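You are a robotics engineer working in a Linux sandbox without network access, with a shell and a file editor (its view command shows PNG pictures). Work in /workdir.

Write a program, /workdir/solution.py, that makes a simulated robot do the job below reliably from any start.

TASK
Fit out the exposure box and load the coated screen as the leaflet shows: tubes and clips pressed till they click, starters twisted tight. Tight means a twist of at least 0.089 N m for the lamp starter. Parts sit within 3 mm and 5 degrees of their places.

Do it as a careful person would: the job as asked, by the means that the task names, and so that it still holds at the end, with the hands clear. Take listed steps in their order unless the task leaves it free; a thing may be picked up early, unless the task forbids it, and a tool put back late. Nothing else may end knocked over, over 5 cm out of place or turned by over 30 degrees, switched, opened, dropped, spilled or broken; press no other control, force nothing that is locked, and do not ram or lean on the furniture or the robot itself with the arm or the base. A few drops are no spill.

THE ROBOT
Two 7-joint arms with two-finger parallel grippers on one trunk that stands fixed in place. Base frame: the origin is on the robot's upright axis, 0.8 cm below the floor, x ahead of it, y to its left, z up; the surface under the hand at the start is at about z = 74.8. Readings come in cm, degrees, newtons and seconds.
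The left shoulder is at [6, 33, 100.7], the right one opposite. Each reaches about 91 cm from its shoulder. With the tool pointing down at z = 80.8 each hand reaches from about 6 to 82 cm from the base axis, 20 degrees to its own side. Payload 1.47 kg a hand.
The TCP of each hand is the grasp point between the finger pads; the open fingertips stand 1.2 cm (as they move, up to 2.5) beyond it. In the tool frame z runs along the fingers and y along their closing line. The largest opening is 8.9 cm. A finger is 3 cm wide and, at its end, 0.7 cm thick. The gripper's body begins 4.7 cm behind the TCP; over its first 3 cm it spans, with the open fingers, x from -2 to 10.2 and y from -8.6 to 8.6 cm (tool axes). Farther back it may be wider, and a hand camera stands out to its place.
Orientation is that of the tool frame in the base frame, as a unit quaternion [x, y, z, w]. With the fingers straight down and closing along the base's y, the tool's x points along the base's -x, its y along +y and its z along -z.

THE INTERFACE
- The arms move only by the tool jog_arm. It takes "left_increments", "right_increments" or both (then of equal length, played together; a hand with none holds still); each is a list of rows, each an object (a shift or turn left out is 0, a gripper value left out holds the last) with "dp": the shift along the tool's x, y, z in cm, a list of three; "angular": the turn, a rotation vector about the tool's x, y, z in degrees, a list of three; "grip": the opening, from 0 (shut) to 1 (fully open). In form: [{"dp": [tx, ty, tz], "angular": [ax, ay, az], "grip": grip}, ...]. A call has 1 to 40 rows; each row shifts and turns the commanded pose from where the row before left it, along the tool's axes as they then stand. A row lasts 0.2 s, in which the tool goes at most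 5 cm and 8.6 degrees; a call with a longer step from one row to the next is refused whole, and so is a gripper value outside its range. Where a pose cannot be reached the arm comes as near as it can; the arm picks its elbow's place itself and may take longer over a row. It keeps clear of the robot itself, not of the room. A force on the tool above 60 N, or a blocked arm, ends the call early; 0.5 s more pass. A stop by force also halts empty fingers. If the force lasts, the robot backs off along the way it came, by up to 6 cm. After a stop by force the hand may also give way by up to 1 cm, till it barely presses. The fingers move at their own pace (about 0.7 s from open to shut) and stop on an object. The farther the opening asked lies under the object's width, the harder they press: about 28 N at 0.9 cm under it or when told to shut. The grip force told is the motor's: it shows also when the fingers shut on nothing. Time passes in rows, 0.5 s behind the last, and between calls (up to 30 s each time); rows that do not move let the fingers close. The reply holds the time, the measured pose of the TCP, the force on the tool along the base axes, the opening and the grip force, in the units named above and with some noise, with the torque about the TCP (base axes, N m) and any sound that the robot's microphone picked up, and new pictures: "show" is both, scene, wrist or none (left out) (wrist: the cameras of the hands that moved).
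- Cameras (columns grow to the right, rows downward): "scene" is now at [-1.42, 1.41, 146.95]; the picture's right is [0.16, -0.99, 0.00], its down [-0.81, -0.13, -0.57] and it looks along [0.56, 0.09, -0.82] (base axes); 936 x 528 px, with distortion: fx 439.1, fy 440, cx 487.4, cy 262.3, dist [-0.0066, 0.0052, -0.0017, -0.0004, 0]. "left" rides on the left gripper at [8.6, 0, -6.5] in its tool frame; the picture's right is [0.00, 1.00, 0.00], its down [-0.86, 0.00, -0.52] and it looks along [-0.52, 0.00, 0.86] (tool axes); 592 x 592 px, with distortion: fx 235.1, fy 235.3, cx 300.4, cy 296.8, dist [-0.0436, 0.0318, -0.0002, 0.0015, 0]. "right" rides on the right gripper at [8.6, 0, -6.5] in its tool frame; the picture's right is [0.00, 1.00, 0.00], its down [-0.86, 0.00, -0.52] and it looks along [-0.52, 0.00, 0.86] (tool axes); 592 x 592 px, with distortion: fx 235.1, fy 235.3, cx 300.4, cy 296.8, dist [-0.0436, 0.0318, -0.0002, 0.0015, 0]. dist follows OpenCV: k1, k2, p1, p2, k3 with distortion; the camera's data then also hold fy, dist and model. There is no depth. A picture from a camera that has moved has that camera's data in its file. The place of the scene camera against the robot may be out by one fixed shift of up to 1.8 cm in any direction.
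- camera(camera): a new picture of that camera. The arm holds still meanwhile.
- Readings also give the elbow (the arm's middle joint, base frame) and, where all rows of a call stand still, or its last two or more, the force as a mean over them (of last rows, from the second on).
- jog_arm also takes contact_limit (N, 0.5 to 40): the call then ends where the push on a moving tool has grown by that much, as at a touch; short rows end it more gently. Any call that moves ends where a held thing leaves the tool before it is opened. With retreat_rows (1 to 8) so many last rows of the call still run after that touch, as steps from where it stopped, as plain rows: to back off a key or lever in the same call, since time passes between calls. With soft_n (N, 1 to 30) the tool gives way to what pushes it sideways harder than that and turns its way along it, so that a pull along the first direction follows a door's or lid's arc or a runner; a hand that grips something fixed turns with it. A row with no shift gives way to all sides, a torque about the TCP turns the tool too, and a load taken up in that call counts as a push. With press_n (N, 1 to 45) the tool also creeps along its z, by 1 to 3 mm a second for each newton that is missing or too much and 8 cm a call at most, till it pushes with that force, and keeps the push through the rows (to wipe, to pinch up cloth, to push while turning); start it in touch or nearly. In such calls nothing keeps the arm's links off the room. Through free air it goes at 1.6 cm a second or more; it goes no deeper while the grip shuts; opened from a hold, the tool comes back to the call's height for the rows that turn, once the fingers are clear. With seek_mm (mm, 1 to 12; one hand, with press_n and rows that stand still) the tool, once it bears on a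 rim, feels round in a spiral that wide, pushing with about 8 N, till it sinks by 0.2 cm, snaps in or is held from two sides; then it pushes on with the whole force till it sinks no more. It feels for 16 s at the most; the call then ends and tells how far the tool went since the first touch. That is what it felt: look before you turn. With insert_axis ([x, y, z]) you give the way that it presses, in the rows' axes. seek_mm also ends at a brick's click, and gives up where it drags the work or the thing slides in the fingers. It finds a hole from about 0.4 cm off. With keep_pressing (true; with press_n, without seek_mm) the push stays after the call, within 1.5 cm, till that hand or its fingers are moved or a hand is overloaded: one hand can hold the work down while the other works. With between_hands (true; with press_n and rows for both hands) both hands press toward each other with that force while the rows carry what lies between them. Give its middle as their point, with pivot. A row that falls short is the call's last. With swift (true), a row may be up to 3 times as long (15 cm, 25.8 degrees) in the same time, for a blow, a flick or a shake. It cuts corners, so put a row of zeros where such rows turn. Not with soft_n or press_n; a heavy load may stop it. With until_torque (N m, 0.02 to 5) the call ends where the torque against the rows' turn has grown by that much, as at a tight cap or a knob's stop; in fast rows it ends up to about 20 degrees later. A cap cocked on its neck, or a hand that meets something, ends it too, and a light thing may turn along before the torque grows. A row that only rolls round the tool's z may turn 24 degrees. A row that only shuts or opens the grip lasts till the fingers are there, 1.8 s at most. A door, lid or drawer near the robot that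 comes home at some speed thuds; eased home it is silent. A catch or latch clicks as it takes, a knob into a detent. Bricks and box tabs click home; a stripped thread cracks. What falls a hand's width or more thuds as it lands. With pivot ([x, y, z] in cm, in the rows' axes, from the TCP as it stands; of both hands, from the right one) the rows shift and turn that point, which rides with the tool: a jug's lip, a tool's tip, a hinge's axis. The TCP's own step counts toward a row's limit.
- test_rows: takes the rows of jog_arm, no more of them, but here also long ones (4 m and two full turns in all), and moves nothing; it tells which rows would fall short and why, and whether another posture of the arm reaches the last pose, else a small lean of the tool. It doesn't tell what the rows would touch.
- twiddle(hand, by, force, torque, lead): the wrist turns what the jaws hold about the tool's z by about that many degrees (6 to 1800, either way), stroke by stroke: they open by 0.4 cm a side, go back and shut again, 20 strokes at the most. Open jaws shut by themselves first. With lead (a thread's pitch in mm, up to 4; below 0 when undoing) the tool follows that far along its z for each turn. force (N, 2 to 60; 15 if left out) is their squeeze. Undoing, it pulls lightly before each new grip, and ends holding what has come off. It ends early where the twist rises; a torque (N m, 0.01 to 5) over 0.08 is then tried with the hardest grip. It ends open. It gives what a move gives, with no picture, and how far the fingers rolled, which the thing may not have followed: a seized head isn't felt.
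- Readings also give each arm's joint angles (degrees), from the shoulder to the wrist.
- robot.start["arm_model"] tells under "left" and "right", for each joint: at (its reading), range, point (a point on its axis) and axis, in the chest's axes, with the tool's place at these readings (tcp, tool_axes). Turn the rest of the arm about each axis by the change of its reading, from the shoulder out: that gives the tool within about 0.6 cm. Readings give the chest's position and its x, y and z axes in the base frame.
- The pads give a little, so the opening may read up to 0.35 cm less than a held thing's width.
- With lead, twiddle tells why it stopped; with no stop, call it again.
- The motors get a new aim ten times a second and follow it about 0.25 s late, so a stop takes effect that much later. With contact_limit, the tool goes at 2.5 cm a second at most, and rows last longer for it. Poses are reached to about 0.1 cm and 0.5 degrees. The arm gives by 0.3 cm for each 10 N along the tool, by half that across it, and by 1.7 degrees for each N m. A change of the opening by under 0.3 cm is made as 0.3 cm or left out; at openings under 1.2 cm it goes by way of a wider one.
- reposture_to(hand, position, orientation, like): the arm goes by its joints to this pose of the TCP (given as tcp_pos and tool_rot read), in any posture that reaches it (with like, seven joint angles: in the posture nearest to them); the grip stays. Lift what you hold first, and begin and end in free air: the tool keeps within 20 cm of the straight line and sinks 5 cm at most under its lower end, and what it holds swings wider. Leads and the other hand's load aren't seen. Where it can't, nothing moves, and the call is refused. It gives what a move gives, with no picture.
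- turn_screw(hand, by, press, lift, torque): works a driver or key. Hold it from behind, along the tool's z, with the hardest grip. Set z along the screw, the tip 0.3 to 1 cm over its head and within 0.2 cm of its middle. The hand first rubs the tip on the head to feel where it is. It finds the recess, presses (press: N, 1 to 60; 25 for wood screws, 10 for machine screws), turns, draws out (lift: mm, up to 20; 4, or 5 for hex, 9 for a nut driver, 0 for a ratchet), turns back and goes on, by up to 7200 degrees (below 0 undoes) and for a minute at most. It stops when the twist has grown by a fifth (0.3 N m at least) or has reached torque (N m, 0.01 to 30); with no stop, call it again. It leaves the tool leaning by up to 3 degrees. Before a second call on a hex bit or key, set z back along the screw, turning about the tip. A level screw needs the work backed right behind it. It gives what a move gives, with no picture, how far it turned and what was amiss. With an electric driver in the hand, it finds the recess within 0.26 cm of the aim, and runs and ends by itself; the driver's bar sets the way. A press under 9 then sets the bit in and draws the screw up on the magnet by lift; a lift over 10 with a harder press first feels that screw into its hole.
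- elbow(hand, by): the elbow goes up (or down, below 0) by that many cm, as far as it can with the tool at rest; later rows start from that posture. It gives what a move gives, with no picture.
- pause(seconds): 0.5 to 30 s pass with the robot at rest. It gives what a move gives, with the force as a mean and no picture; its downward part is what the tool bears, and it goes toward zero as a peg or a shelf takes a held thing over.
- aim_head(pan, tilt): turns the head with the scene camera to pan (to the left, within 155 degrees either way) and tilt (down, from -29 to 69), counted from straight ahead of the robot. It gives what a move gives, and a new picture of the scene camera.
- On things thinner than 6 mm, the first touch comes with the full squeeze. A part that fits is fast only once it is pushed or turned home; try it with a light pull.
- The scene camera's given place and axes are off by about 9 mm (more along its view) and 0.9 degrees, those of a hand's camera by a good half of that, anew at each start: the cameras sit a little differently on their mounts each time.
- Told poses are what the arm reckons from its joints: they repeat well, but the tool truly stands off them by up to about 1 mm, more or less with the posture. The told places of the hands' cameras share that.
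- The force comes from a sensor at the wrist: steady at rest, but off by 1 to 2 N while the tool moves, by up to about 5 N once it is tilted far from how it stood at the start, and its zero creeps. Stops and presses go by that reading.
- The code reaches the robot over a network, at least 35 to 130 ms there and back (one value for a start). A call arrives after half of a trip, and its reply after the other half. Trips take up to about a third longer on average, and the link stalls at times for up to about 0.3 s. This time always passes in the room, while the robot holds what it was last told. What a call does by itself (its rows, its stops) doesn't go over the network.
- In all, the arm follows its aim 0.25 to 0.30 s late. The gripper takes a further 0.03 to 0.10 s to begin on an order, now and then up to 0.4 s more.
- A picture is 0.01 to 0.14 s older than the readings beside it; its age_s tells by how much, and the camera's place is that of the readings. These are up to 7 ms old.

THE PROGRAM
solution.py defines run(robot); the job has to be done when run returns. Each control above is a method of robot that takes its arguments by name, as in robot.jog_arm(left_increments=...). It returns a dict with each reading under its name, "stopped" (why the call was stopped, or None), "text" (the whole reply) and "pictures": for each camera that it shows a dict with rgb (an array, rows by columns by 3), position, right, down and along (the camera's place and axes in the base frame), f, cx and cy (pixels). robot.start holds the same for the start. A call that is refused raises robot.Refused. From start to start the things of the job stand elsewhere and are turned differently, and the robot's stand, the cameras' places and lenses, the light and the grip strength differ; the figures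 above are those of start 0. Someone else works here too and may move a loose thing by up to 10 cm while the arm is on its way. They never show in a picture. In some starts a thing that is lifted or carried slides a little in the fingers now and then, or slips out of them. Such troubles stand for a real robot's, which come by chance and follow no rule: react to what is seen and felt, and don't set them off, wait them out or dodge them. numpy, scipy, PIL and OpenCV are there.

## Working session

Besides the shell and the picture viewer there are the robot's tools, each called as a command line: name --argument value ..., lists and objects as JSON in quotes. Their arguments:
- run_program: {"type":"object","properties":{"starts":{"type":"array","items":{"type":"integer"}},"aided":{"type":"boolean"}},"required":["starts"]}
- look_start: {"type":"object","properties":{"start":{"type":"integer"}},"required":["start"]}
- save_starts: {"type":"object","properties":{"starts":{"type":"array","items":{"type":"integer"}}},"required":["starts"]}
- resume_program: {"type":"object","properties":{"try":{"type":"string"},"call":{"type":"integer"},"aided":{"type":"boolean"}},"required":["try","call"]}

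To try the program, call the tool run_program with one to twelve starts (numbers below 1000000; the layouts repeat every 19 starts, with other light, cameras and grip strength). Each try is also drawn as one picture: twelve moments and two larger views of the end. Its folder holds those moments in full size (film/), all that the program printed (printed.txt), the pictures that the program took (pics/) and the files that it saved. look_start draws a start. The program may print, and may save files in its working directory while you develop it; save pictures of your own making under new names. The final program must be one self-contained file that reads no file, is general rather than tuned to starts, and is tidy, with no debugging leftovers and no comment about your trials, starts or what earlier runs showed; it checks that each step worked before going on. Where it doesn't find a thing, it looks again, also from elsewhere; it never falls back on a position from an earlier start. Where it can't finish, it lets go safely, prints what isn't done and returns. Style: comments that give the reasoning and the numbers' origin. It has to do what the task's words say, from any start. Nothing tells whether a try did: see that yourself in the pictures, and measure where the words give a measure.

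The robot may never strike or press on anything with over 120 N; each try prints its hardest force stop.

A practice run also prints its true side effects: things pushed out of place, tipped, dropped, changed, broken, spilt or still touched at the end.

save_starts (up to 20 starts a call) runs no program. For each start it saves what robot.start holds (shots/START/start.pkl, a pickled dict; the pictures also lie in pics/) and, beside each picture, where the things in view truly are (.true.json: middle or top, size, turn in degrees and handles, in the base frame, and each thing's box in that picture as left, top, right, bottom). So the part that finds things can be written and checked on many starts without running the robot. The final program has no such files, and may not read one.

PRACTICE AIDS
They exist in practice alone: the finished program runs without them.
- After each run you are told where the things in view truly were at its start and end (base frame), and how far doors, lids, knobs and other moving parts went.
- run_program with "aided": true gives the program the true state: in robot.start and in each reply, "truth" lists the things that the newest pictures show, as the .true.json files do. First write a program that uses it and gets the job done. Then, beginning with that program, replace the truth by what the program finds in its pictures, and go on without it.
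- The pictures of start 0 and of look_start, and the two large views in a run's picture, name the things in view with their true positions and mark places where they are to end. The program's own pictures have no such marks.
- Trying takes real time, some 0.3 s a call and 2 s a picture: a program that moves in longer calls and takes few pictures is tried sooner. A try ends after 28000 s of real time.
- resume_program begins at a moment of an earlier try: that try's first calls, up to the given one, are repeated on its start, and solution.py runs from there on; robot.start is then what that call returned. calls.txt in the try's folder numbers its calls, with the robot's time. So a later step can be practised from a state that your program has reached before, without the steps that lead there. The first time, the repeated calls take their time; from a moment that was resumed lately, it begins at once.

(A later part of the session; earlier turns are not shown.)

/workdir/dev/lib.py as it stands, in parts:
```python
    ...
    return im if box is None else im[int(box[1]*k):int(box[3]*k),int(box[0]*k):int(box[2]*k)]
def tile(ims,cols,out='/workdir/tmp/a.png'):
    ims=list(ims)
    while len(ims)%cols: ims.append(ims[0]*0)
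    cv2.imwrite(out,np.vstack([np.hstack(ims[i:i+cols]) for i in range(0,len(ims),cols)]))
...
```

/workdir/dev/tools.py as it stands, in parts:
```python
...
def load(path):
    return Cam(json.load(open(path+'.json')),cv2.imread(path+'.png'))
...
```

run_program --starts '[104,105,106,107,108,109,110,111,112,113,114,115]' --aided false

```text
start 104: the program ran to its end; ended at 1376 s after 868 calls; force stops 0; side effects: none; picture: runs/044_start104/film.png
truly, at the start (base frame, cm): exposure box middle [49.8, 25.2, 77.3], turned -75.0 degrees; acrylic pane middle [34.3, 64.1, 75.5], turned -76.0 degrees; coated screen middle [60.9, 75.9, 75.1], turned -40.0 degrees; pressure pad middle [81.8, -3.1, 76.6], turned -23.0 degrees; steel weight middle [60.7, 2.3, 77.1], turned 101.0 degrees; steel weight middle [61.0, -4.2, 77.1], turned -170.0 degrees; lamp tube middle [41.4, -12.1, 75.3], turned -79.0 degrees; lamp tube middle [46.0, -11.2, 75.3], turned -79.0 degrees; lamp tube middle [50.6, -10.3, 75.3], turned -79.0 degrees; lamp starter middle [54.4, 2.1, 75.8], turned 101.0 degrees; lamp starter middle [53.0, -3.7, 75.1], turned 15.0 degrees; lamp starter middle [56.4, -8.5, 75.8], turned 101.0 degrees; pane clip middle [57.5, -14.3, 74.9], turned 101.0 degrees; pane clip middle [50.0, -25.6, 74.7], turned -154.0 degrees; pane clip middle [65.0, -12.3, 74.9], turned 34.0 degrees; pane clip middle [66.9, -27.8, 74.3], turned -44.0 degrees
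truly, at the end (base frame, cm): exposure box middle [49.8, 25.2, 77.3], turned -75.0 degrees; acrylic pane middle [49.7, 25.2, 81.1], turned -75.0 degrees; coated screen middle [49.9, 25.2, 81.2], turned -75.0 degrees; pressure pad middle [49.8, 25.3, 83.0], turned -74.0 degrees; steel weight middle [52.1, 17.6, 86.4], turned 116.0 degrees; steel weight middle [47.7, 32.9, 86.4], turned -139.0 degrees; lamp tube middle [43.0, 26.5, 76.5], turned -75.0 degrees; lamp tube middle [55.0, 29.8, 76.5], turned -75.0 degrees; lamp starter middle [53.0, 13.5, 77.2], turned 71.0 degrees; lamp starter middle [59.0, 15.1, 77.2], turned -76.0 degrees; lamp starter middle [47.0, 11.9, 77.2], turned 86.0 degrees; pane clip middle [59.5, 39.3, 81.1], turned 152.0 degrees; pane clip middle [65.3, 18.1, 81.1], turned -13.0 degrees; pane clip middle [34.3, 32.4, 81.1], turned 112.0 degrees; pane clip middle [40.0, 11.2, 81.1], turned 2.0 degrees; pane board middle [43.4, 66.4, 73.7], turned -76.0 degrees
All parts are fitted.

start 105: the program ran to its end; ended at 1371 s after 861 calls; force stops 0; side effects: none; picture: runs/044_start105/film.png
truly, at the start (base frame, cm): exposure box middle [51.5, 25.8, 78.7], turned -83.0 degrees; acrylic pane middle [40.5, 65.7, 76.9], turned -87.0 degrees; coated screen middle [71.7, 68.6, 76.5], turned -169.0 degrees; pressure pad middle [72.7, -8.7, 78.2], turned -87.0 degrees; steel weight middle [62.2, 1.3, 78.5], turned 93.0 degrees; steel weight middle [62.6, -6.7, 78.5], turned 93.0 degrees; lamp tube middle [41.1, -10.3, 76.7], turned -87.0 degrees; lamp tube middle [45.8, -10.1, 76.7], turned -87.0 degrees; lamp tube middle [50.5, -9.9, 76.7], turned -87.0 degrees; lamp starter middle [56.5, 6.8, 75.9], turned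 -130.0 degrees; lamp starter middle [56.9, -3.8, 76.4], turned 101.0 degrees; lamp starter middle [56.5, -8.9, 77.2], turned 93.0 degrees; pane clip middle [57.2, -15.7, 76.3], turned -50.0 degrees; pane clip middle [60.2, -23.3, 76.3], turned 171.0 degrees; pane clip middle [63.3, -14.4, 76.3], turned 93.0 degrees; pane clip middle [71.4, -31.8, 75.7], turned 154.0 degrees
truly, at the end (base frame, cm): exposure box middle [51.5, 25.7, 78.7], turned -83.0 degrees; acrylic pane middle [51.5, 25.8, 82.5], turned -83.0 degrees; coated screen middle [51.5, 25.8, 82.6], turned 97.0 degrees; pressure pad middle [51.5, 25.8, 84.4], turned -83.0 degrees; steel weight middle [50.6, 33.7, 87.8], turned 130.0 degrees; steel weight middle [52.5, 17.9, 87.8], turned 100.0 degrees; lamp tube middle [57.3, 29.4, 77.9], turned -83.0 degrees; lamp tube middle [45.0, 28.0, 77.9], turned -83.0 degrees; lamp starter middle [46.7, 12.9, 78.6], turned -59.0 degrees; lamp starter middle [59.0, 14.3, 78.6], turned 69.0 degrees; pane clip middle [63.2, 38.2, 82.5], turned -14.0 degrees; pane clip middle [39.7, 13.3, 82.5], turned -153.0 degrees; pane clip middle [65.7, 16.3, 82.5], turned 129.0 degrees; pane clip middle [37.2, 35.2, 82.5], turned -140.0 degrees; pane board middle [49.9, 66.3, 75.1], turned -87.0 degrees
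All parts are fitted.

start 106: the program ran to its end; ended at 1361 s after 836 calls; force stops 0; side effects: none; picture: runs/044_start106/film.png
truly, at the start (base frame, cm): exposure box middle [46.9, 26.7, 77.0], turned -76.0 degrees; acrylic pane middle [30.6, 61.9, 75.2], turned -75.0 degrees; coated screen middle [52.8, 67.8, 74.8], turned -75.0 degrees; pressure pad middle [79.0, -3.4, 76.4], turned -111.0 degrees; steel weight middle [58.9, 7.9, 76.8], turned -173.0 degrees; steel weight middle [61.8, -3.0, 76.8], turned 104.0 degrees; lamp tube middle [41.5, -10.9, 75.0], turned -76.0 degrees; lamp tube middle [46.0, -9.7, 75.0], turned -76.0 degrees; lamp tube middle [50.6, -8.5, 75.0], turned -76.0 degrees; lamp starter middle [53.5, 4.1, 75.5], turned 104.0 degrees; lamp starter middle [53.0, -2.0, 74.8], turned 28.0 degrees; lamp starter middle [56.2, -6.3, 75.5], turned 104.0 degrees; pane clip middle [66.3, -11.7, 74.6], turned -157.0 degrees; pane clip middle [47.6, -24.6, 74.4], turned 70.0 degrees; pane clip middle [60.2, -17.4, 74.6], turned 69.0 degrees; pane clip middle [67.7, -31.2, 74.0], turned -167.0 degrees
truly, at the end (base frame, cm): exposure box middle [46.8, 26.7, 77.0], turned -76.0 degrees; acrylic pane middle [46.8, 26.7, 80.8], turned -76.0 degrees; coated screen middle [46.9, 26.7, 80.9], turned 104.0 degrees; pressure pad middle [46.9, 26.7, 82.7], turned -75.0 degrees; steel weight middle [49.0, 19.0, 86.1], turned -143.0 degrees; steel weight middle [44.9, 34.5, 86.1], turned 134.0 degrees; lamp tube middle [52.1, 31.1, 76.2], turned -76.0 degrees; lamp tube middle [40.1, 28.1, 76.2], turned -76.0 degrees; lamp starter middle [49.9, 14.9, 76.9], turned 74.0 degrees; lamp starter middle [55.9, 16.4,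 76.9], turned -69.0 degrees; lamp starter middle [43.9, 13.3, 76.9], turned 89.0 degrees; pane clip middle [31.4, 34.1, 80.8], turned -72.0 degrees; pane clip middle [56.8, 40.6, 80.8], turned 65.0 degrees; pane clip middle [62.3, 19.3, 80.8], turned 129.0 degrees; pane clip middle [36.9, 12.8, 80.8], turned -103.0 degrees; pane board middle [39.7, 64.3, 73.4], turned -75.0 degrees
All parts are fitted.

start 107: the program ran to its end; ended at 1191 s after 703 calls; force stops 0; side effects: none; picture: runs/044_start107/film.png
truly, at the start (base frame, cm): exposure box middle [55.0, 1.0, 78.5], turned 171.0 degrees; acrylic pane middle [51.3, 47.0, 76.7], turned -98.0 degrees; coated screen middle [82.5, 39.3, 76.3], turned 165.0 degrees; pressure pad middle [66.7, -39.1, 77.9], turned 65.0 degrees; steel weight middle [53.2, -19.8, 78.3], turned 80.0 degrees; steel weight middle [51.9, -27.7, 78.3], turned 80.0 degrees; lamp tube middle [30.1, -26.5, 76.5], turned -100.0 degrees; lamp tube middle [34.8, -27.3, 76.5], turned -100.0 degrees; lamp tube middle [39.4, -28.1, 76.5], turned -100.0 degrees; lamp starter middle [47.3, -17.8, 77.0], turned 80.0 degrees; lamp starter middle [46.4, -23.1, 77.0], turned 80.0 degrees; lamp starter middle [45.5, -28.4, 77.0], turned 80.0 degrees; pane clip middle [44.5, -34.2, 76.1], turned 80.0 degrees; pane clip middle [43.4, -40.4, 76.1], turned 80.0 degrees; pane clip middle [55.1, -35.0, 76.1], turned -80.0 degrees; pane clip middle [53.3, -44.4, 76.1], turned -15.0 degrees
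truly, at the end (base frame, cm): exposure box middle [55.0, 1.0, 78.5], turned 171.0 degrees; acrylic pane middle [54.9, 1.1, 82.3], turned -9.0 degrees; coated screen middle [55.0, 1.0, 82.4], turned 171.0 degrees; pressure pad middle [54.9, 1.0, 84.2], turned -9.0 degrees; steel weight middle [62.9, -0.2, 87.6], turned 101.0 degrees; steel weight middle [47.1, 2.2, 87.6], turned 116.0 degrees; lamp tube middle [57.0, -5.6, 77.7], turned -9.0 degrees; lamp tube middle [57.9, 0.5, 77.7], turned -9.0 degrees; lamp tube middle [58.9, 6.6, 77.7], turned -9.0 degrees; lamp starter middle [43.9, 9.0, 78.4], turned 71.0 degrees; lamp starter middle [42.0, -3.2, 78.4], turned 87.0 degrees; pane clip middle [67.9, 12.2, 82.3], turned 178.0 degrees; pane clip middle [46.2, 15.7, 82.3], turned 149.0 degrees; pane clip middle [42.0, -10.2, 82.3], turned -42.0 degrees; pane clip middle [63.8, -13.7, 82.3], turned 20.0 degrees; lamp board middle [46.5, -29.3, 75.4], turned -100.0 degrees
All parts are fitted.

start 108: the program ran to its end; ended at 1681 s after 1001 calls; force stops 0; side effects: none; picture: runs/044_start108/film.png
truly, at the start (base frame, cm): exposure box middle [62.2, 8.9, 77.0], turned -99.0 degrees; acrylic pane middle [55.5, 50.0, 75.2], turned -98.0 degrees; coated screen middle [81.3, 48.7, 74.8], turned 91.0 degrees; pressure pad middle [77.5, -33.5, 76.4], turned 51.0 degrees; steel weight middle [68.8, -14.3, 76.8], turned -22.0 degrees; steel weight middle [60.9, -24.2, 76.8], turned 83.0 degrees; lamp tube middle [39.2, -23.8, 75.0], turned -97.0 degrees; lamp tube middle [43.8, -24.4, 75.0], turned -97.0 degrees; lamp tube middle [48.5, -25.1, 75.0], turned -97.0 degrees; lamp starter middle [57.4, -36.9, 74.7], turned 120.0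 degrees; lamp starter middle [55.3, -19.8, 75.5], turned 83.0 degrees; lamp starter middle [55.9, -24.7, 74.7], turned 105.0 degrees; pane clip middle [53.8, -31.0, 74.6], turned 83.0 degrees; pane clip middle [47.0, -38.9, 74.6], turned -16.0 degrees; pane clip middle [60.2, -31.8, 74.6], turned 83.0 degrees; pane clip middle [60.7, -46.9, 74.0], turned 74.0 degrees
truly, at the end (base frame, cm): exposure box middle [62.2, 8.9, 77.0], turned -99.0 degrees; acrylic pane middle [62.2, 9.0, 80.8], turned -99.0 degrees; coated screen middle [62.3, 8.9, 80.9], turned -99.0 degrees; pressure pad middle [62.2, 8.9, 82.7], turned 80.0 degrees; steel weight middle [61.0, 1.1, 86.1], turned -1.0 degrees; steel weight middle [63.7, 16.8, 86.1], turned 153.0 degrees; lamp tube middle [68.8, 10.9, 76.2], turned -99.0 degrees; lamp tube middle [62.7, 11.9, 76.2], turned -99.0 degrees; lamp tube middle [56.6, 12.9, 76.2], turned -99.0 degrees; lamp starter middle [54.1, -2.1, 76.9], turned -95.0 degrees; pane clip middle [76.9, 17.7, 80.7], turned 106.0 degrees; pane clip middle [73.4, -4.0, 80.7], turned 97.0 degrees; pane clip middle [51.0, 21.9, 80.7], turned 63.0 degrees; pane clip middle [47.5, 0.2, 80.7], turned 125.0 degrees
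Looking again, since the coated screen does not go home.
All parts are fitted.

start 109: the program ran to its end; ended at 1200 s after 767 calls; force stops 0; side effects: none; picture: runs/044_start109/film.png
truly, at the start (base frame, cm): exposure box middle [57.6, 32.6, 78.4], turned -84.0 degrees; acrylic pane middle [44.7, 72.0, 76.6], turned -87.0 degrees; coated screen middle [75.4, 78.4, 76.2], turned -13.0 degrees; pressure pad middle [83.9, 0.1, 77.8], turned 180.0 degrees; steel weight middle [65.3, 8.8, 78.2], turned 94.0 degrees; steel weight middle [65.8, 0.8, 78.2], turned 94.0 degrees; lamp tube middle [44.4, -3.1, 76.4], turned -86.0 degrees; lamp tube middle [49.1, -2.8, 76.4], turned -86.0 degrees; lamp tube middle [53.8, -2.5, 76.4], turned -86.0 degrees; lamp starter middle [59.1, 9.4, 76.9], turned 94.0 degrees; lamp starter middle [59.4, 4.0, 76.9], turned 94.0 degrees; lamp starter middle [59.7, -1.4, 76.9], turned 94.0 degrees; pane clip middle [60.1, -7.3, 76.0], turned 94.0 degrees; pane clip middle [57.5, -16.9, 75.9], turned 153.0 degrees; pane clip middle [66.6, -6.9, 76.0], turned 94.0 degrees; pane clip middle [68.2, -12.3, 76.0], turned 151.0 degrees
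truly, at the end (base frame, cm): exposure box middle [57.5, 32.6, 78.4], turned -84.0 degrees; acrylic pane middle [57.5, 32.6, 82.2], turned 96.0 degrees; coated screen middle [57.6, 32.7, 82.3], turned -84.0 degrees; pressure pad middle [57.5, 32.7, 84.1], turned 96.0 degrees; steel weight middle [56.8, 40.6, 87.5], turned 114.0 degrees; steel weight middle [58.3, 24.7, 87.5], turned 114.0 degrees; lamp tube middle [63.4, 36.2, 77.6], turned -84.0 degrees; lamp tube middle [51.0, 35.0, 77.6], turned -84.0 degrees; lamp starter middle [52.5, 19.8, 78.3], turned 69.0 degrees; lamp starter middle [64.9, 21.1, 78.3], turned 54.0 degrees; pane clip middle [71.6, 23.0, 82.2], turned 114.0 degrees; pane clip middle [43.4, 42.2, 82.2], turned 141.0 degrees; pane clip middle [69.4, 44.9, 82.2], turned 129.0 degrees; pane clip middle [45.6, 20.3, 82.2], turned -174.0 degrees; pane board middle [54.1, 72.5, 74.8], turned -87.0 degrees
All parts are fitted.

start 110: the program ran to its end; ended at 1509 s after 976 calls; force stops 0; side effects: none; picture: runs/044_start110/film.png
truly, at the start (base frame, cm): exposure box middle [59.1, 12.1, 77.1], turned -3.0 degrees; acrylic pane middle [50.8, 54.1, 75.3], turned 93.0 degrees; coated screen middle [73.9, 45.9, 74.9], turned -91.0 degrees; pressure pad middle [77.1, -30.0, 76.5], turned -93.0 degrees; steel weight middle [66.0, -9.3, 76.7], turned -131.0 degrees; steel weight middle [61.3, -22.2, 76.9], turned 88.0 degrees; lamp tube middle [39.5, -23.9, 75.1], turned -92.0 degrees; lamp tube middle [44.2, -24.1, 75.1], turned -92.0 degrees; lamp tube middle [48.9, -24.3, 75.1], turned -92.0 degrees; lamp starter middle [59.9, -30.2, 74.8], turned 80.0 degrees; lamp starter middle [55.2, -18.4, 75.6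], turned 88.0 degrees; lamp starter middle [55.7, -25.4, 74.8], turned 81.0 degrees; pane clip middle [54.8, -29.7, 74.7], turned 88.0 degrees; pane clip middle [54.5, -36.0, 74.7], turned 88.0 degrees; pane clip middle [65.9, -33.1, 74.7], turned 9.0 degrees; pane clip middle [67.4, -42.2, 74.1], turned 24.0 degrees
truly, at the end (base frame, cm): exposure box middle [59.2, 12.0, 77.1], turned -3.0 degrees; acrylic pane middle [59.2, 12.0, 80.9], turned -3.0 degrees; coated screen middle [59.2, 12.1, 81.0], turned 177.0 degrees; pressure pad middle [59.2, 12.0, 82.8], turned -3.0 degrees; steel weight middle [67.2, 11.6, 86.2], turned -96.0 degrees; steel weight middle [51.3, 12.5, 86.2], turned 115.0 degrees; lamp tube middle [56.5, 18.4, 76.3], turned -3.0 degrees; lamp tube middle [56.2, 12.2, 76.3], turned -3.0 degrees; lamp tube middle [55.8, 6.0, 76.3], turned 177.0 degrees; lamp starter middle [71.7, 17.5, 77.0], turned -54.0 degrees; pane clip middle [70.9, 24.5, 80.9], turned 84.0 degrees; pane clip middle [47.4, -0.4, 80.9], turned 129.0 degrees; pane clip middle [49.0, 25.8, 80.9], turned 125.0 degrees; pane clip middle [69.4, -1.7, 80.9], turned 108.0 degrees
Looking again, since the coated screen is not in its place.
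Looking again, since the pressure pad is not in its place.
All parts are fitted.

start 111: the program ran to its end; ended at 1079 s after 672 calls; force stops 0; side effects: none; picture: runs/044_start111/film.png
truly, at the start (base frame, cm): exposure box middle [46.4, 29.3, 77.5], turned -3.0 degrees; acrylic pane middle [37.0, 66.5, 75.7], turned -86.0 degrees; coated screen middle [59.9, 68.2, 75.3], turned -86.0 degrees; pressure pad middle [74.7, -4.9, 76.9], turned 55.0 degrees; steel weight middle [57.2, 9.7, 77.0], turned 89.0 degrees; steel weight middle [58.2, -1.6, 77.3], turned -178.0 degrees; lamp tube middle [35.7, -8.1, 75.4], turned -84.0 degrees; lamp tube middle [40.3, -7.7, 75.4], turned -84.0 degrees; lamp tube middle [45.0, -7.2, 75.4], turned -84.0 degrees; lamp starter middle [49.9, 4.8, 76.0], turned 96.0 degrees; lamp starter middle [50.4, -0.6, 76.0], turned 96.0 degrees; lamp starter middle [51.0, -6.0, 76.0], turned 96.0 degrees; pane clip middle [51.5, -11.8, 75.1], turned 96.0 degrees; pane clip middle [56.5, -19.2, 75.1], turned -169.0 degrees; pane clip middle [58.0, -11.2, 75.1], turned 96.0 degrees; pane clip middle [62.4, -27.6, 74.5], turned -100.0 degrees
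truly, at the end (base frame, cm): exposure box middle [46.4, 29.3, 77.5], turned -3.0 degrees; acrylic pane middle [46.5, 29.3, 81.3], turned 178.0 degrees; coated screen middle [46.5, 29.3, 81.4], turned 178.0 degrees; pressure pad middle [46.5, 29.4, 83.2], turned -2.0 degrees; steel weight middle [38.5, 29.6, 86.6], turned 128.0 degrees; steel weight middle [54.5, 29.1, 86.6], turned -151.0 degrees; lamp tube middle [43.5, 29.5, 76.7], turned -3.0 degrees; lamp tube middle [43.7, 35.6, 76.7], turned -2.0 degrees; lamp tube middle [43.2, 23.3, 76.7], turned 177.0 degrees; lamp starter middle [58.4, 22.6, 77.4], turned 63.0 degrees; lamp starter middle [58.9, 35.0, 77.4], turned 123.0 degrees; pane clip middle [58.0, 41.9, 81.2], turned 153.0 degrees; pane clip middle [36.1, 42.9, 81.2], turned 144.0 degrees; pane clip middle [56.8, 15.7, 81.2], turned 123.0 degrees; pane clip middle [34.9, 16.7, 81.2], turned -44.0 degrees; pane board middle [46.3, 67.2, 73.9], turned -86.0 degrees
All parts are fitted.

start 112: the program ran to its end; ended at 1493 s after 873 calls; force stops 0; side effects: none; picture: runs/044_start112/film.png
truly, at the start (base frame, cm): exposure box middle [52.7, 25.0, 77.1], turned 17.0 degrees; acrylic pane middle [37.6, 60.4, 75.4], turned -71.0 degrees; coated screen middle [62.0, 70.6, 74.9], turned 90.0 degrees; pressure pad middle [81.1, -4.5, 76.6], turned 23.0 degrees; steel weight middle [70.6, 5.3, 77.0], turned 158.0 degrees; steel weight middle [64.5, -7.5, 77.0], turned 104.0 degrees; lamp tube middle [44.1, -15.3, 75.1], turned -76.0 degrees; lamp tube middle [48.7, -14.1, 75.1], turned -76.0 degrees; lamp tube middle [53.2, -12.9, 75.1], turned -76.0 degrees; lamp starter middle [68.2, -16.5, 74.9], turned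 52.0 degrees; lamp starter middle [57.6, -5.5, 75.6], turned 104.0 degrees; lamp starter middle [56.8, -10.4, 74.9], turned -117.0 degrees; pane clip middle [61.9, -17.5, 74.8], turned -34.0 degrees; pane clip middle [55.6, -27.2, 74.7], turned -157.0 degrees; pane clip middle [50.0, 1.5, 74.6], turned -53.0 degrees; pane clip middle [75.5, -27.1, 74.2], turned -157.0 degrees
truly, at the end (base frame, cm): exposure box middle [52.6, 25.0, 77.1], turned 17.0 degrees; acrylic pane middle [52.6, 24.9, 81.0], turned -163.0 degrees; coated screen middle [52.6, 25.0, 81.0], turned 17.0 degrees; pressure pad middle [52.7, 25.0, 82.9], turned 17.0 degrees; steel weight middle [60.4, 27.4, 86.2], turned 175.0 degrees; steel weight middle [45.1, 22.7, 86.2], turned 121.0 degrees; lamp tube middle [49.8, 24.1, 76.3], turned 17.0 degrees; lamp tube middle [48.0, 30.1, 76.3], turned 17.0 degrees; lamp starter middle [62.5, 34.5, 77.0], turned -58.0 degrees; pane clip middle [38.3, 34.3, 80.9], turned 118.0 degrees; pane clip middle [67.0, 15.7, 80.9], turned 1.0 degrees; pane clip middle [59.4, 40.7, 80.9], turned 26.0 degrees; pane clip middle [45.9, 9.3, 80.9], turned -111.0 degrees; pane board middle [43.0, 62.8, 73.5], turned -76.0 degrees
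All parts are fitted.

start 113: the program ran to its end; ended at 1294 s after 794 calls; force stops 0; side effects: none; picture: runs/044_start113/film.png
truly, at the start (base frame, cm): exposure box middle [51.4, 23.5, 78.3], turned -87.0 degrees; acrylic pane middle [42.5, 64.3, 76.5], turned -86.0 degrees; coated screen middle [71.8, 69.9, 76.1], turned 108.0 degrees; pressure pad middle [69.9, -18.6, 77.8], turned 101.0 degrees; steel weight middle [59.0, -0.4, 78.1], turned -141.0 degrees; steel weight middle [58.1, -11.8, 78.1], turned 80.0 degrees; lamp tube middle [35.3, -13.9, 76.2], turned -86.0 degrees; lamp tube middle [40.0, -13.6, 76.2], turned -86.0 degrees; lamp tube middle [44.7, -13.3, 76.2], turned -86.0 degrees; lamp starter middle [48.5, 2.5, 75.7], turned 122.0 degrees; lamp starter middle [50.3, -6.8, 76.8], turned 94.0 degrees; lamp starter middle [50.7, -12.2, 76.8], turned 94.0 degrees; pane clip middle [51.1, -18.1, 75.9], turned 94.0 degrees; pane clip middle [41.7, -27.4, 75.9], turned 59.0 degrees; pane clip middle [57.6, -17.6, 75.9], turned 94.0 degrees; pane clip middle [58.2, -32.5, 75.3], turned -164.0 degrees
truly, at the end (base frame, cm): exposure box middle [51.4, 23.5, 78.3], turned -87.0 degrees; acrylic pane middle [51.5, 23.6, 82.1], turned -87.0 degrees; coated screen middle [51.6, 23.7, 82.2], turned -87.0 degrees; pressure pad middle [51.6, 23.6, 84.0], turned 93.0 degrees; steel weight middle [51.2, 31.6, 87.4], turned -109.0 degrees; steel weight middle [51.9, 15.6, 87.4], turned 99.0 degrees; lamp tube middle [57.5, 26.8, 77.5], turned -87.0 degrees; lamp tube middle [45.1, 26.2, 77.5], turned -87.0 degrees; lamp starter middle [45.8, 11.1, 78.2], turned 12.0 degrees; lamp starter middle [52.0, 11.4, 78.2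], turned 66.0 degrees; lamp starter middle [58.2, 11.6, 78.2], turned 66.0 degrees; pane clip middle [64.0, 35.1, 82.0], turned 142.0 degrees; pane clip middle [65.0, 13.2, 82.0], turned 106.0 degrees; pane clip middle [37.8, 33.9, 82.0], turned 51.0 degrees; pane clip middle [38.9, 11.9, 82.0], turned -115.0 degrees; pane board middle [51.8, 65.0, 74.7], turned -86.0 degrees
All parts are fitted.

start 114: the program ran to its end; ended at 1216 s after 737 calls; force stops 0; side effects: none; picture: runs/044_start114/film.png
truly, at the start (base frame, cm): exposure box middle [46.5, 22.0, 78.7], turned -6.0 degrees; acrylic pane middle [35.3, 63.0, 77.0], turned -90.0 degrees; coated screen middle [67.6, 64.8, 76.5], turned 40.0 degrees; pressure pad middle [65.3, -19.4, 78.2], turned 102.0 degrees; steel weight middle [50.3, -0.9, 78.6], turned 90.0 degrees; steel weight middle [50.3, -8.9, 78.6], turned 90.0 degrees; lamp tube middle [28.7, -11.3, 76.7], turned -90.0 degrees; lamp tube middle [33.4, -11.3, 76.7], turned -90.0 degrees; lamp tube middle [38.1, -11.3, 76.7], turned -90.0 degrees; lamp starter middle [55.2, -17.6, 76.5], turned 155.0 degrees; lamp starter middle [44.1, -5.3, 77.2], turned 90.0 degrees; lamp starter middle [45.1, -9.1, 76.5], turned -77.0 degrees; pane clip middle [42.7, -15.7, 76.4], turned 90.0 degrees; pane clip middle [44.0, -22.9, 76.4], turned 90.0 degrees; pane clip middle [50.6, -16.6, 76.4], turned 90.0 degrees; pane clip middle [54.7, -31.6, 75.8], turned -8.0 degrees
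truly, at the end (base frame, cm): exposure box middle [46.5, 22.1, 78.7], turned -6.0 degrees; acrylic pane middle [46.5, 22.1, 82.6], turned 174.0 degrees; coated screen middle [46.6, 22.1, 82.6], turned -6.0 degrees; pressure pad middle [46.5, 22.1, 84.5], turned -5.0 degrees; steel weight middle [54.5, 21.3, 87.8], turned 99.0 degrees; steel weight middle [38.5, 22.8, 87.8], turned 114.0 degrees; lamp tube middle [44.2, 28.5, 77.9], turned -6.0 degrees; lamp tube middle [43.5, 22.4, 77.9], turned -6.0 degrees; lamp tube middle [42.9, 16.2, 77.9], turned -6.0 degrees; lamp starter middle [58.0, 14.6, 78.6], turned 99.0 degrees; lamp starter middle [59.3, 27.0, 78.6], turned -29.0 degrees; pane clip middle [36.9, 36.2, 82.5], turned 160.0 degrees; pane clip middle [58.8, 33.9, 82.5], turned 145.0 degrees; pane clip middle [34.2, 10.2, 82.5], turned 125.0 degrees; pane clip middle [56.1, 7.9, 82.5], turned 30.0 degrees; pane board middle [44.7, 62.9, 75.1], turned -90.0 degrees
All parts are fitted.

start 115: the program ran to its end; ended at 1650 s after 954 calls; force stops 1, the hardest at 63 N; side effects: none; picture: runs/044_start115/film.png
truly, at the start (base frame, cm): exposure box middle [48.7, 20.7, 77.2], turned -91.0 degrees; acrylic pane middle [43.5, 61.4, 75.4], turned -91.0 degrees; coated screen middle [75.7, 64.3, 74.9], turned 64.0 degrees; pressure pad middle [71.3, -18.8, 76.6], turned 77.0 degrees; steel weight middle [67.8, 1.2, 76.7], turned 97.0 degrees; steel weight middle [55.5, -10.9, 77.0], turned 155.0 degrees; lamp tube middle [33.3, -13.9, 75.1], turned -91.0 degrees; lamp tube middle [38.0, -14.0, 75.1], turned -91.0 degrees; lamp tube middle [42.7, -14.1, 75.1], turned -91.0 degrees; lamp starter middle [49.0, -2.8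, 75.7], turned 89.0 degrees; lamp starter middle [48.8, -8.2, 75.7], turned 89.0 degrees; lamp starter middle [47.1, -11.7, 74.9], turned 21.0 degrees; pane clip middle [41.0, 0.3, 74.7], turned 119.0 degrees; pane clip middle [48.4, -25.8, 74.8], turned 89.0 degrees; pane clip middle [59.0, -19.7, 74.8], turned -143.0 degrees; pane clip middle [59.9, -29.7, 74.6], turned 162.0 degrees
truly, at the end (base frame, cm): exposure box middle [38.2, 10.0, 77.2], turned -134.0 degrees; acrylic pane middle [38.1, 10.0, 81.0], turned -134.0 degrees; coated screen middle [38.2, 10.0, 81.1], turned -134.0 degrees; pressure pad middle [38.2, 10.0, 82.9], turned 46.0 degrees; steel weight middle [32.8, 4.3, 86.3], turned 83.0 degrees; steel weight middle [43.8, 15.8, 86.3], turned -166.0 degrees; lamp tube middle [44.8, 7.9, 76.4], turned -134.0 degrees; lamp tube middle [35.9, 16.5, 76.4], turned -134.0 degrees; lamp starter middle [25.3, 5.6, 77.1], turned 15.0 degrees; lamp starter middle [29.8, 1.3, 77.1], turned 0.0 degrees; lamp starter middle [34.2, -3.0, 77.1], turned -53.0 degrees; pane clip middle [55.3, 8.9, 80.9], turned 164.0 degrees; pane clip middle [36.5, 27.1, 80.9], turned 0.0 degrees; pane clip middle [21.2, 11.2, 80.9], turned -139.0 degrees; pane clip middle [40.0, -7.0, 80.9], turned 98.0 degrees; pane board middle [52.9, 61.2, 73.6], turned -91.0 degrees
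Looking again, since the pane clip is not where it was.
Looking again, since the coated screen slipped out of the fingers.
Looking again, since the coated screen slipped out of the fingers.
All parts are fitted.
```

```bash
cd /workdir; for s in 115 108 110 113; do mkdir -p data/044_start$s; cp -r runs/044_start$s/* data/044_start$s/; done; ls runs/044_start115 runs/044_start115/film; ls runs/044_start115/pics | tail -60 | tr '\n' ' '; sed -n '1,5p' runs/044_start115/calls.txt | cut -c1-300; grep -n -i "stop\|force" runs/044_start115/calls.txt | cut -c1-300 | tail -20
```

```text
runs/044_start115:
calls.txt
film
film.png
pics
printed.txt
solution.py

runs/044_start115/film:
00_0s.png
01_39s.png
02_127s.png
03_179s.png
04_278s.png
05_390s.png
06_598s.png
07_818s.png
08_1008s.png
09_1179s.png
10_1483s.png
11_1650s.png
814_right.json 814_right.png 818_right.json 818_right.png 820_right.json 820_right.png 822_right.json 822_right.png 824_right.json 824_right.png 826_right.json 826_right.png 829_right.json 829_right.png 832_left.json 832_left.png 835_left.json 835_left.png 846_left.json 846_left.png 848_left.json 848_left.png 850_left.json 850_left.png 878_left.json 878_left.png 880_left.json 880_left.png 883_right.json 883_right.png 886_right.json 886_right.png 898_right.json 898_right.png 900_right.json 900_right.png 925_right.json 925_right.png 927_right.json 927_right.png 929_right.json 929_right.png 932_right.json 932_right.png 944_right.json 944_right.png 946_right.json 946_right.png 960_right.json 960_right.png 962_right.json 962_right.png 966_left.json 966_left.png 969_left.json 969_left.png 981_left.json 981_left.png 983_left.json 983_left.png 1 3.5 s reposture_to
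2 7.1 s reposture_to
3 8.2 s aim_head
4 16.2 s jog_arm
5 17.0 s jog_arm
```

View /workdir/runs/044_start115/film.png

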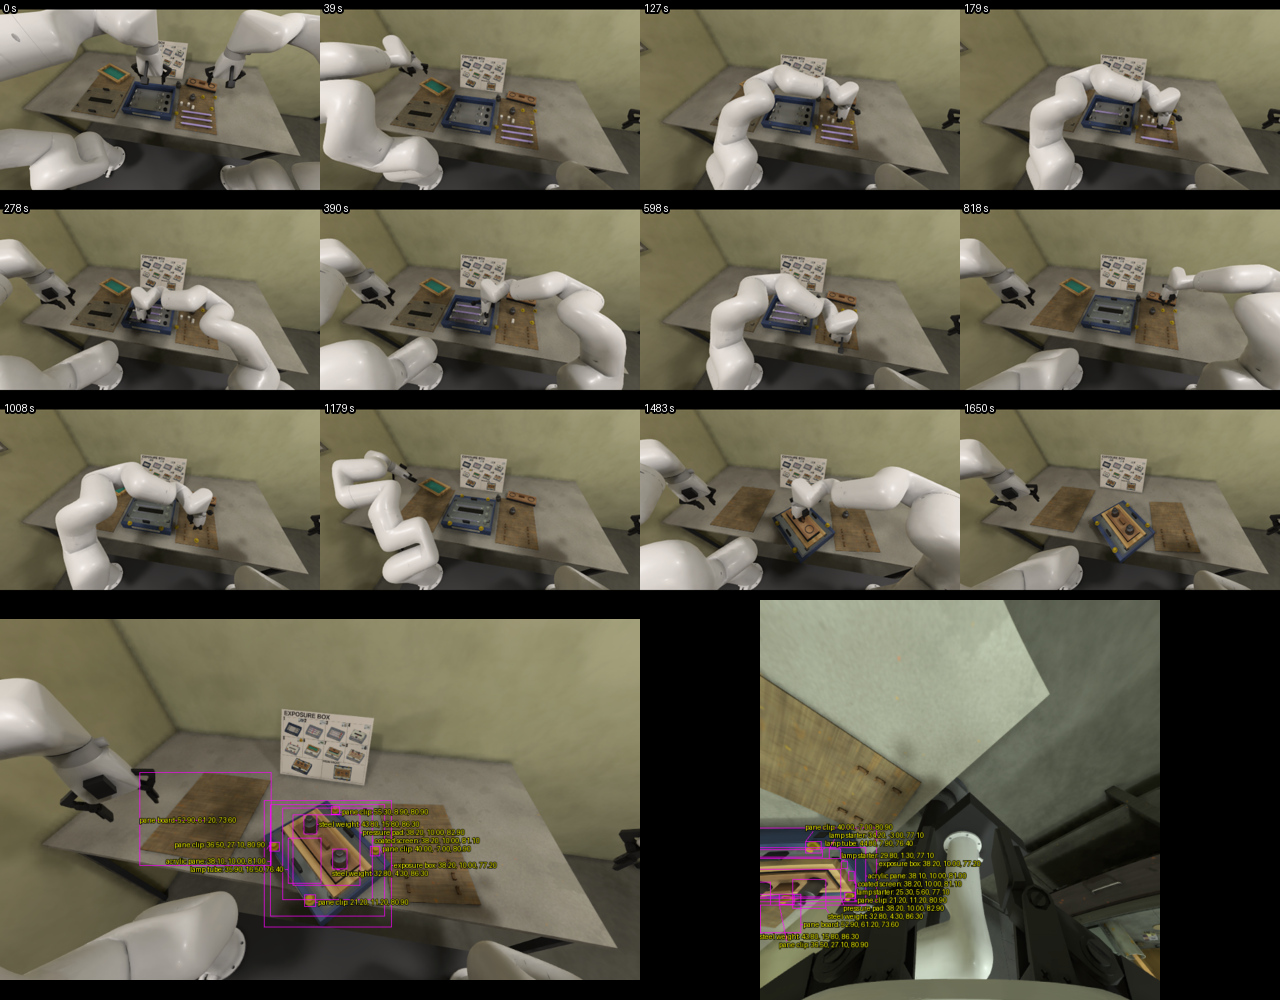

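```bash
cd /workdir && awk '$2>1100 && $2<1400' runs/044_start115/calls.txt | awk '{printf "%s:%s:%s  ", $1,$2,substr($4,1,3)} END {print ""}'; ls runs/044_start115/pics/*.png | xargs -n1 basename | tail -55 | tr '\n' ' '; cat runs/044_start115/pics/814_right.json | head -40
```

```text
668:1100.7:jog  669:1101.5:jog  670:1102.2:jog  671:1103.5:jog  672:1105.0:jog  673:1106.7:jog  674:1107.5:jog  675:1109.5:jog  676:1110.3:jog  677:1111.9:jog  678:1112.7:jog  679:1113.5:jog  680:1114.7:jog  681:1115.9:jog  682:1117.1:jog  683:1118.2:jog  684:1119.4:jog  685:1120.6:jog  686:1122.9:jog  687:1123.9:jog  688:1125.1:jog  689:1126.3:jog  690:1127.5:jog  691:1128.7:jog  692:1129.9:jog  693:1131.1:jog  694:1132.4:jog  695:1133.5:jog  696:1134.6:jog  697:1135.8:jog  698:1139.6:jog  699:1140.5:jog  700:1142.0:jog  701:1144.5:jog  702:1145.3:jog  703:1147.4:jog  704:1148.2:jog  705:1149.0:jog  706:1150.8:jog  707:1152.0:jog  708:1152.8:jog  709:1153.6:jog  710:1154.6:jog  711:1155.8:jog  712:1157.6:jog  713:1164.9:jog  714:1165.7:jog  715:1173.2:jog  716:1174.0:jog  717:1178.6:jog  718:1179.4:jog  719:1188.4:jog  720:1189.2:jog  721:1190.8:jog  722:1193.2:jog  723:1194.1:jog  724:1195.2:jog  725:1196.0:jog  726:1196.8:jog  727:1198.4:jog  728:1199.6:jog  729:1200.4:jog  730:1201.2:jog  731:1202.0:jog  732:1203.2:jog  733:1204.8:jog  734:1205.6:jog  735:1214.6:jog  736:1218.2:jog  737:1221.5:jog  738:1222.3:jog  739:1227.5:jog  740:1228.3:jog  741:1231.5:jog  742:1232.3:jog  743:1269.3:jog  744:1270.2:jog  745:1275.2:jog  746:1276.0:jog  747:1279.1:jog  748:1279.9:jog  749:1283.7:jog  750:1284.5:jog  751:1287.6:jog  752:1288.4:jog  753:1291.6:jog  754:1292.4:jog  755:1295.1:jog  756:1295.9:jog  757:1298.5:jog  758:1305.7:jog  759:1306.5:jog  760:1315.2:jog  761:1316.6:jog  762:1317.9:elb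  763:1318.7:jog  764:1320.9:jog  765:1321.8:jog  766:1327.0:jog  767:1327.8:jog  768:1330.9:jog  769:1331.7:jog  770:1334.9:jog  771:1335.7:jog  772:1338.4:jog  773:1339.2:jog  774:1371.6:jog  775:1376.2:jog  776:1377.0:jog  777:1378.5:jog  778:1381.5:jog  779:1382.3:jog  780:1383.6:jog  781:1384.4:jog  782:1385.2:jog  783:1386.6:jog  784:1387.8:jog  785:1388.6:jog  786:1389.4:jog  787:1390.2:jog  788:1391.2:jog  789:1392.8:jog  790:1393.5:jog  
683_left.png 696_left.png 698_left.png 711_left.png 714_left.png 726_left.png 728_left.png 752_left.png 755_left.png 767_left.png 769_left.png 772_left.png 774_left.png 777_left.png 788_left.png 792_left.png 794_left.png 796_left.png 799_left.png 801_left.png 803_left.png 805_left.png 807_left.png 809_left.png 811_left.png 814_right.png 818_right.png 820_right.png 822_right.png 824_right.png 826_right.png 829_right.png 832_left.png 835_left.png 846_left.png 848_left.png 850_left.png 878_left.png 880_left.png 883_right.png 886_right.png 898_right.png 900_right.png 925_right.png 927_right.png 929_right.png 932_right.png 944_right.png 946_right.png 960_right.png 962_right.png 966_left.png 969_left.png 981_left.png 983_left.png {"position": [46.94, 7.09, 108.32], "right": [-0.9945, 0.1042, 0.003], "down": [0.091, 0.8533, 0.5135], "along": [0.051, 0.511, -0.8581], "f": 235.1, "cx": 300.4, "cy": 296.8, "fy": 235.3, "dist": [-0.0436, 0.0318, -0.0002, 0.0015, 0], "model": "radial", "age_s": 0.028}
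```

```bash
cd /workdir && cat > dev/sheet.py <<'E'
"""sheet.py folder first last [cols size] -> tmp/a.png of the pics numbered first..last"""
import sys,glob,os,json,cv2,numpy as np
d,a,b=sys.argv[1],int(sys.argv[2]),int(sys.argv[3]); cols=int(sys.argv[4]) if len(sys.argv)>4 else 5; sz=int(sys.argv[5]) if len(sys.argv)>5 else 300
F=sorted((int(os.path.basename(f).split('_')[0]),f) for f in glob.glob(d+'/pics/*.png')); I=[]
for n,f in F:
    if a<=n<=b:
        im=cv2.resize(cv2.imread(f),(sz,sz),interpolation=cv2.INTER_AREA); j=json.load(open(f[:-3]+'json'))
        cv2.putText(im,'%s %s'%(os.path.basename(f)[:-4],np.round(j['position']).astype(int)),(3,14),0,.45,(0,255,255),1); I.append(im)
I+=[I[0]*0]*(-len(I)%cols)
cv2.imwrite('/workdir/tmp/a.png',np.vstack([np.hstack(I[k:k+cols]) for k in range(0,len(I),cols)]))
E
python3 dev/sheet.py runs/044_start115 750 850 6 250
```

```text
(no output)
```

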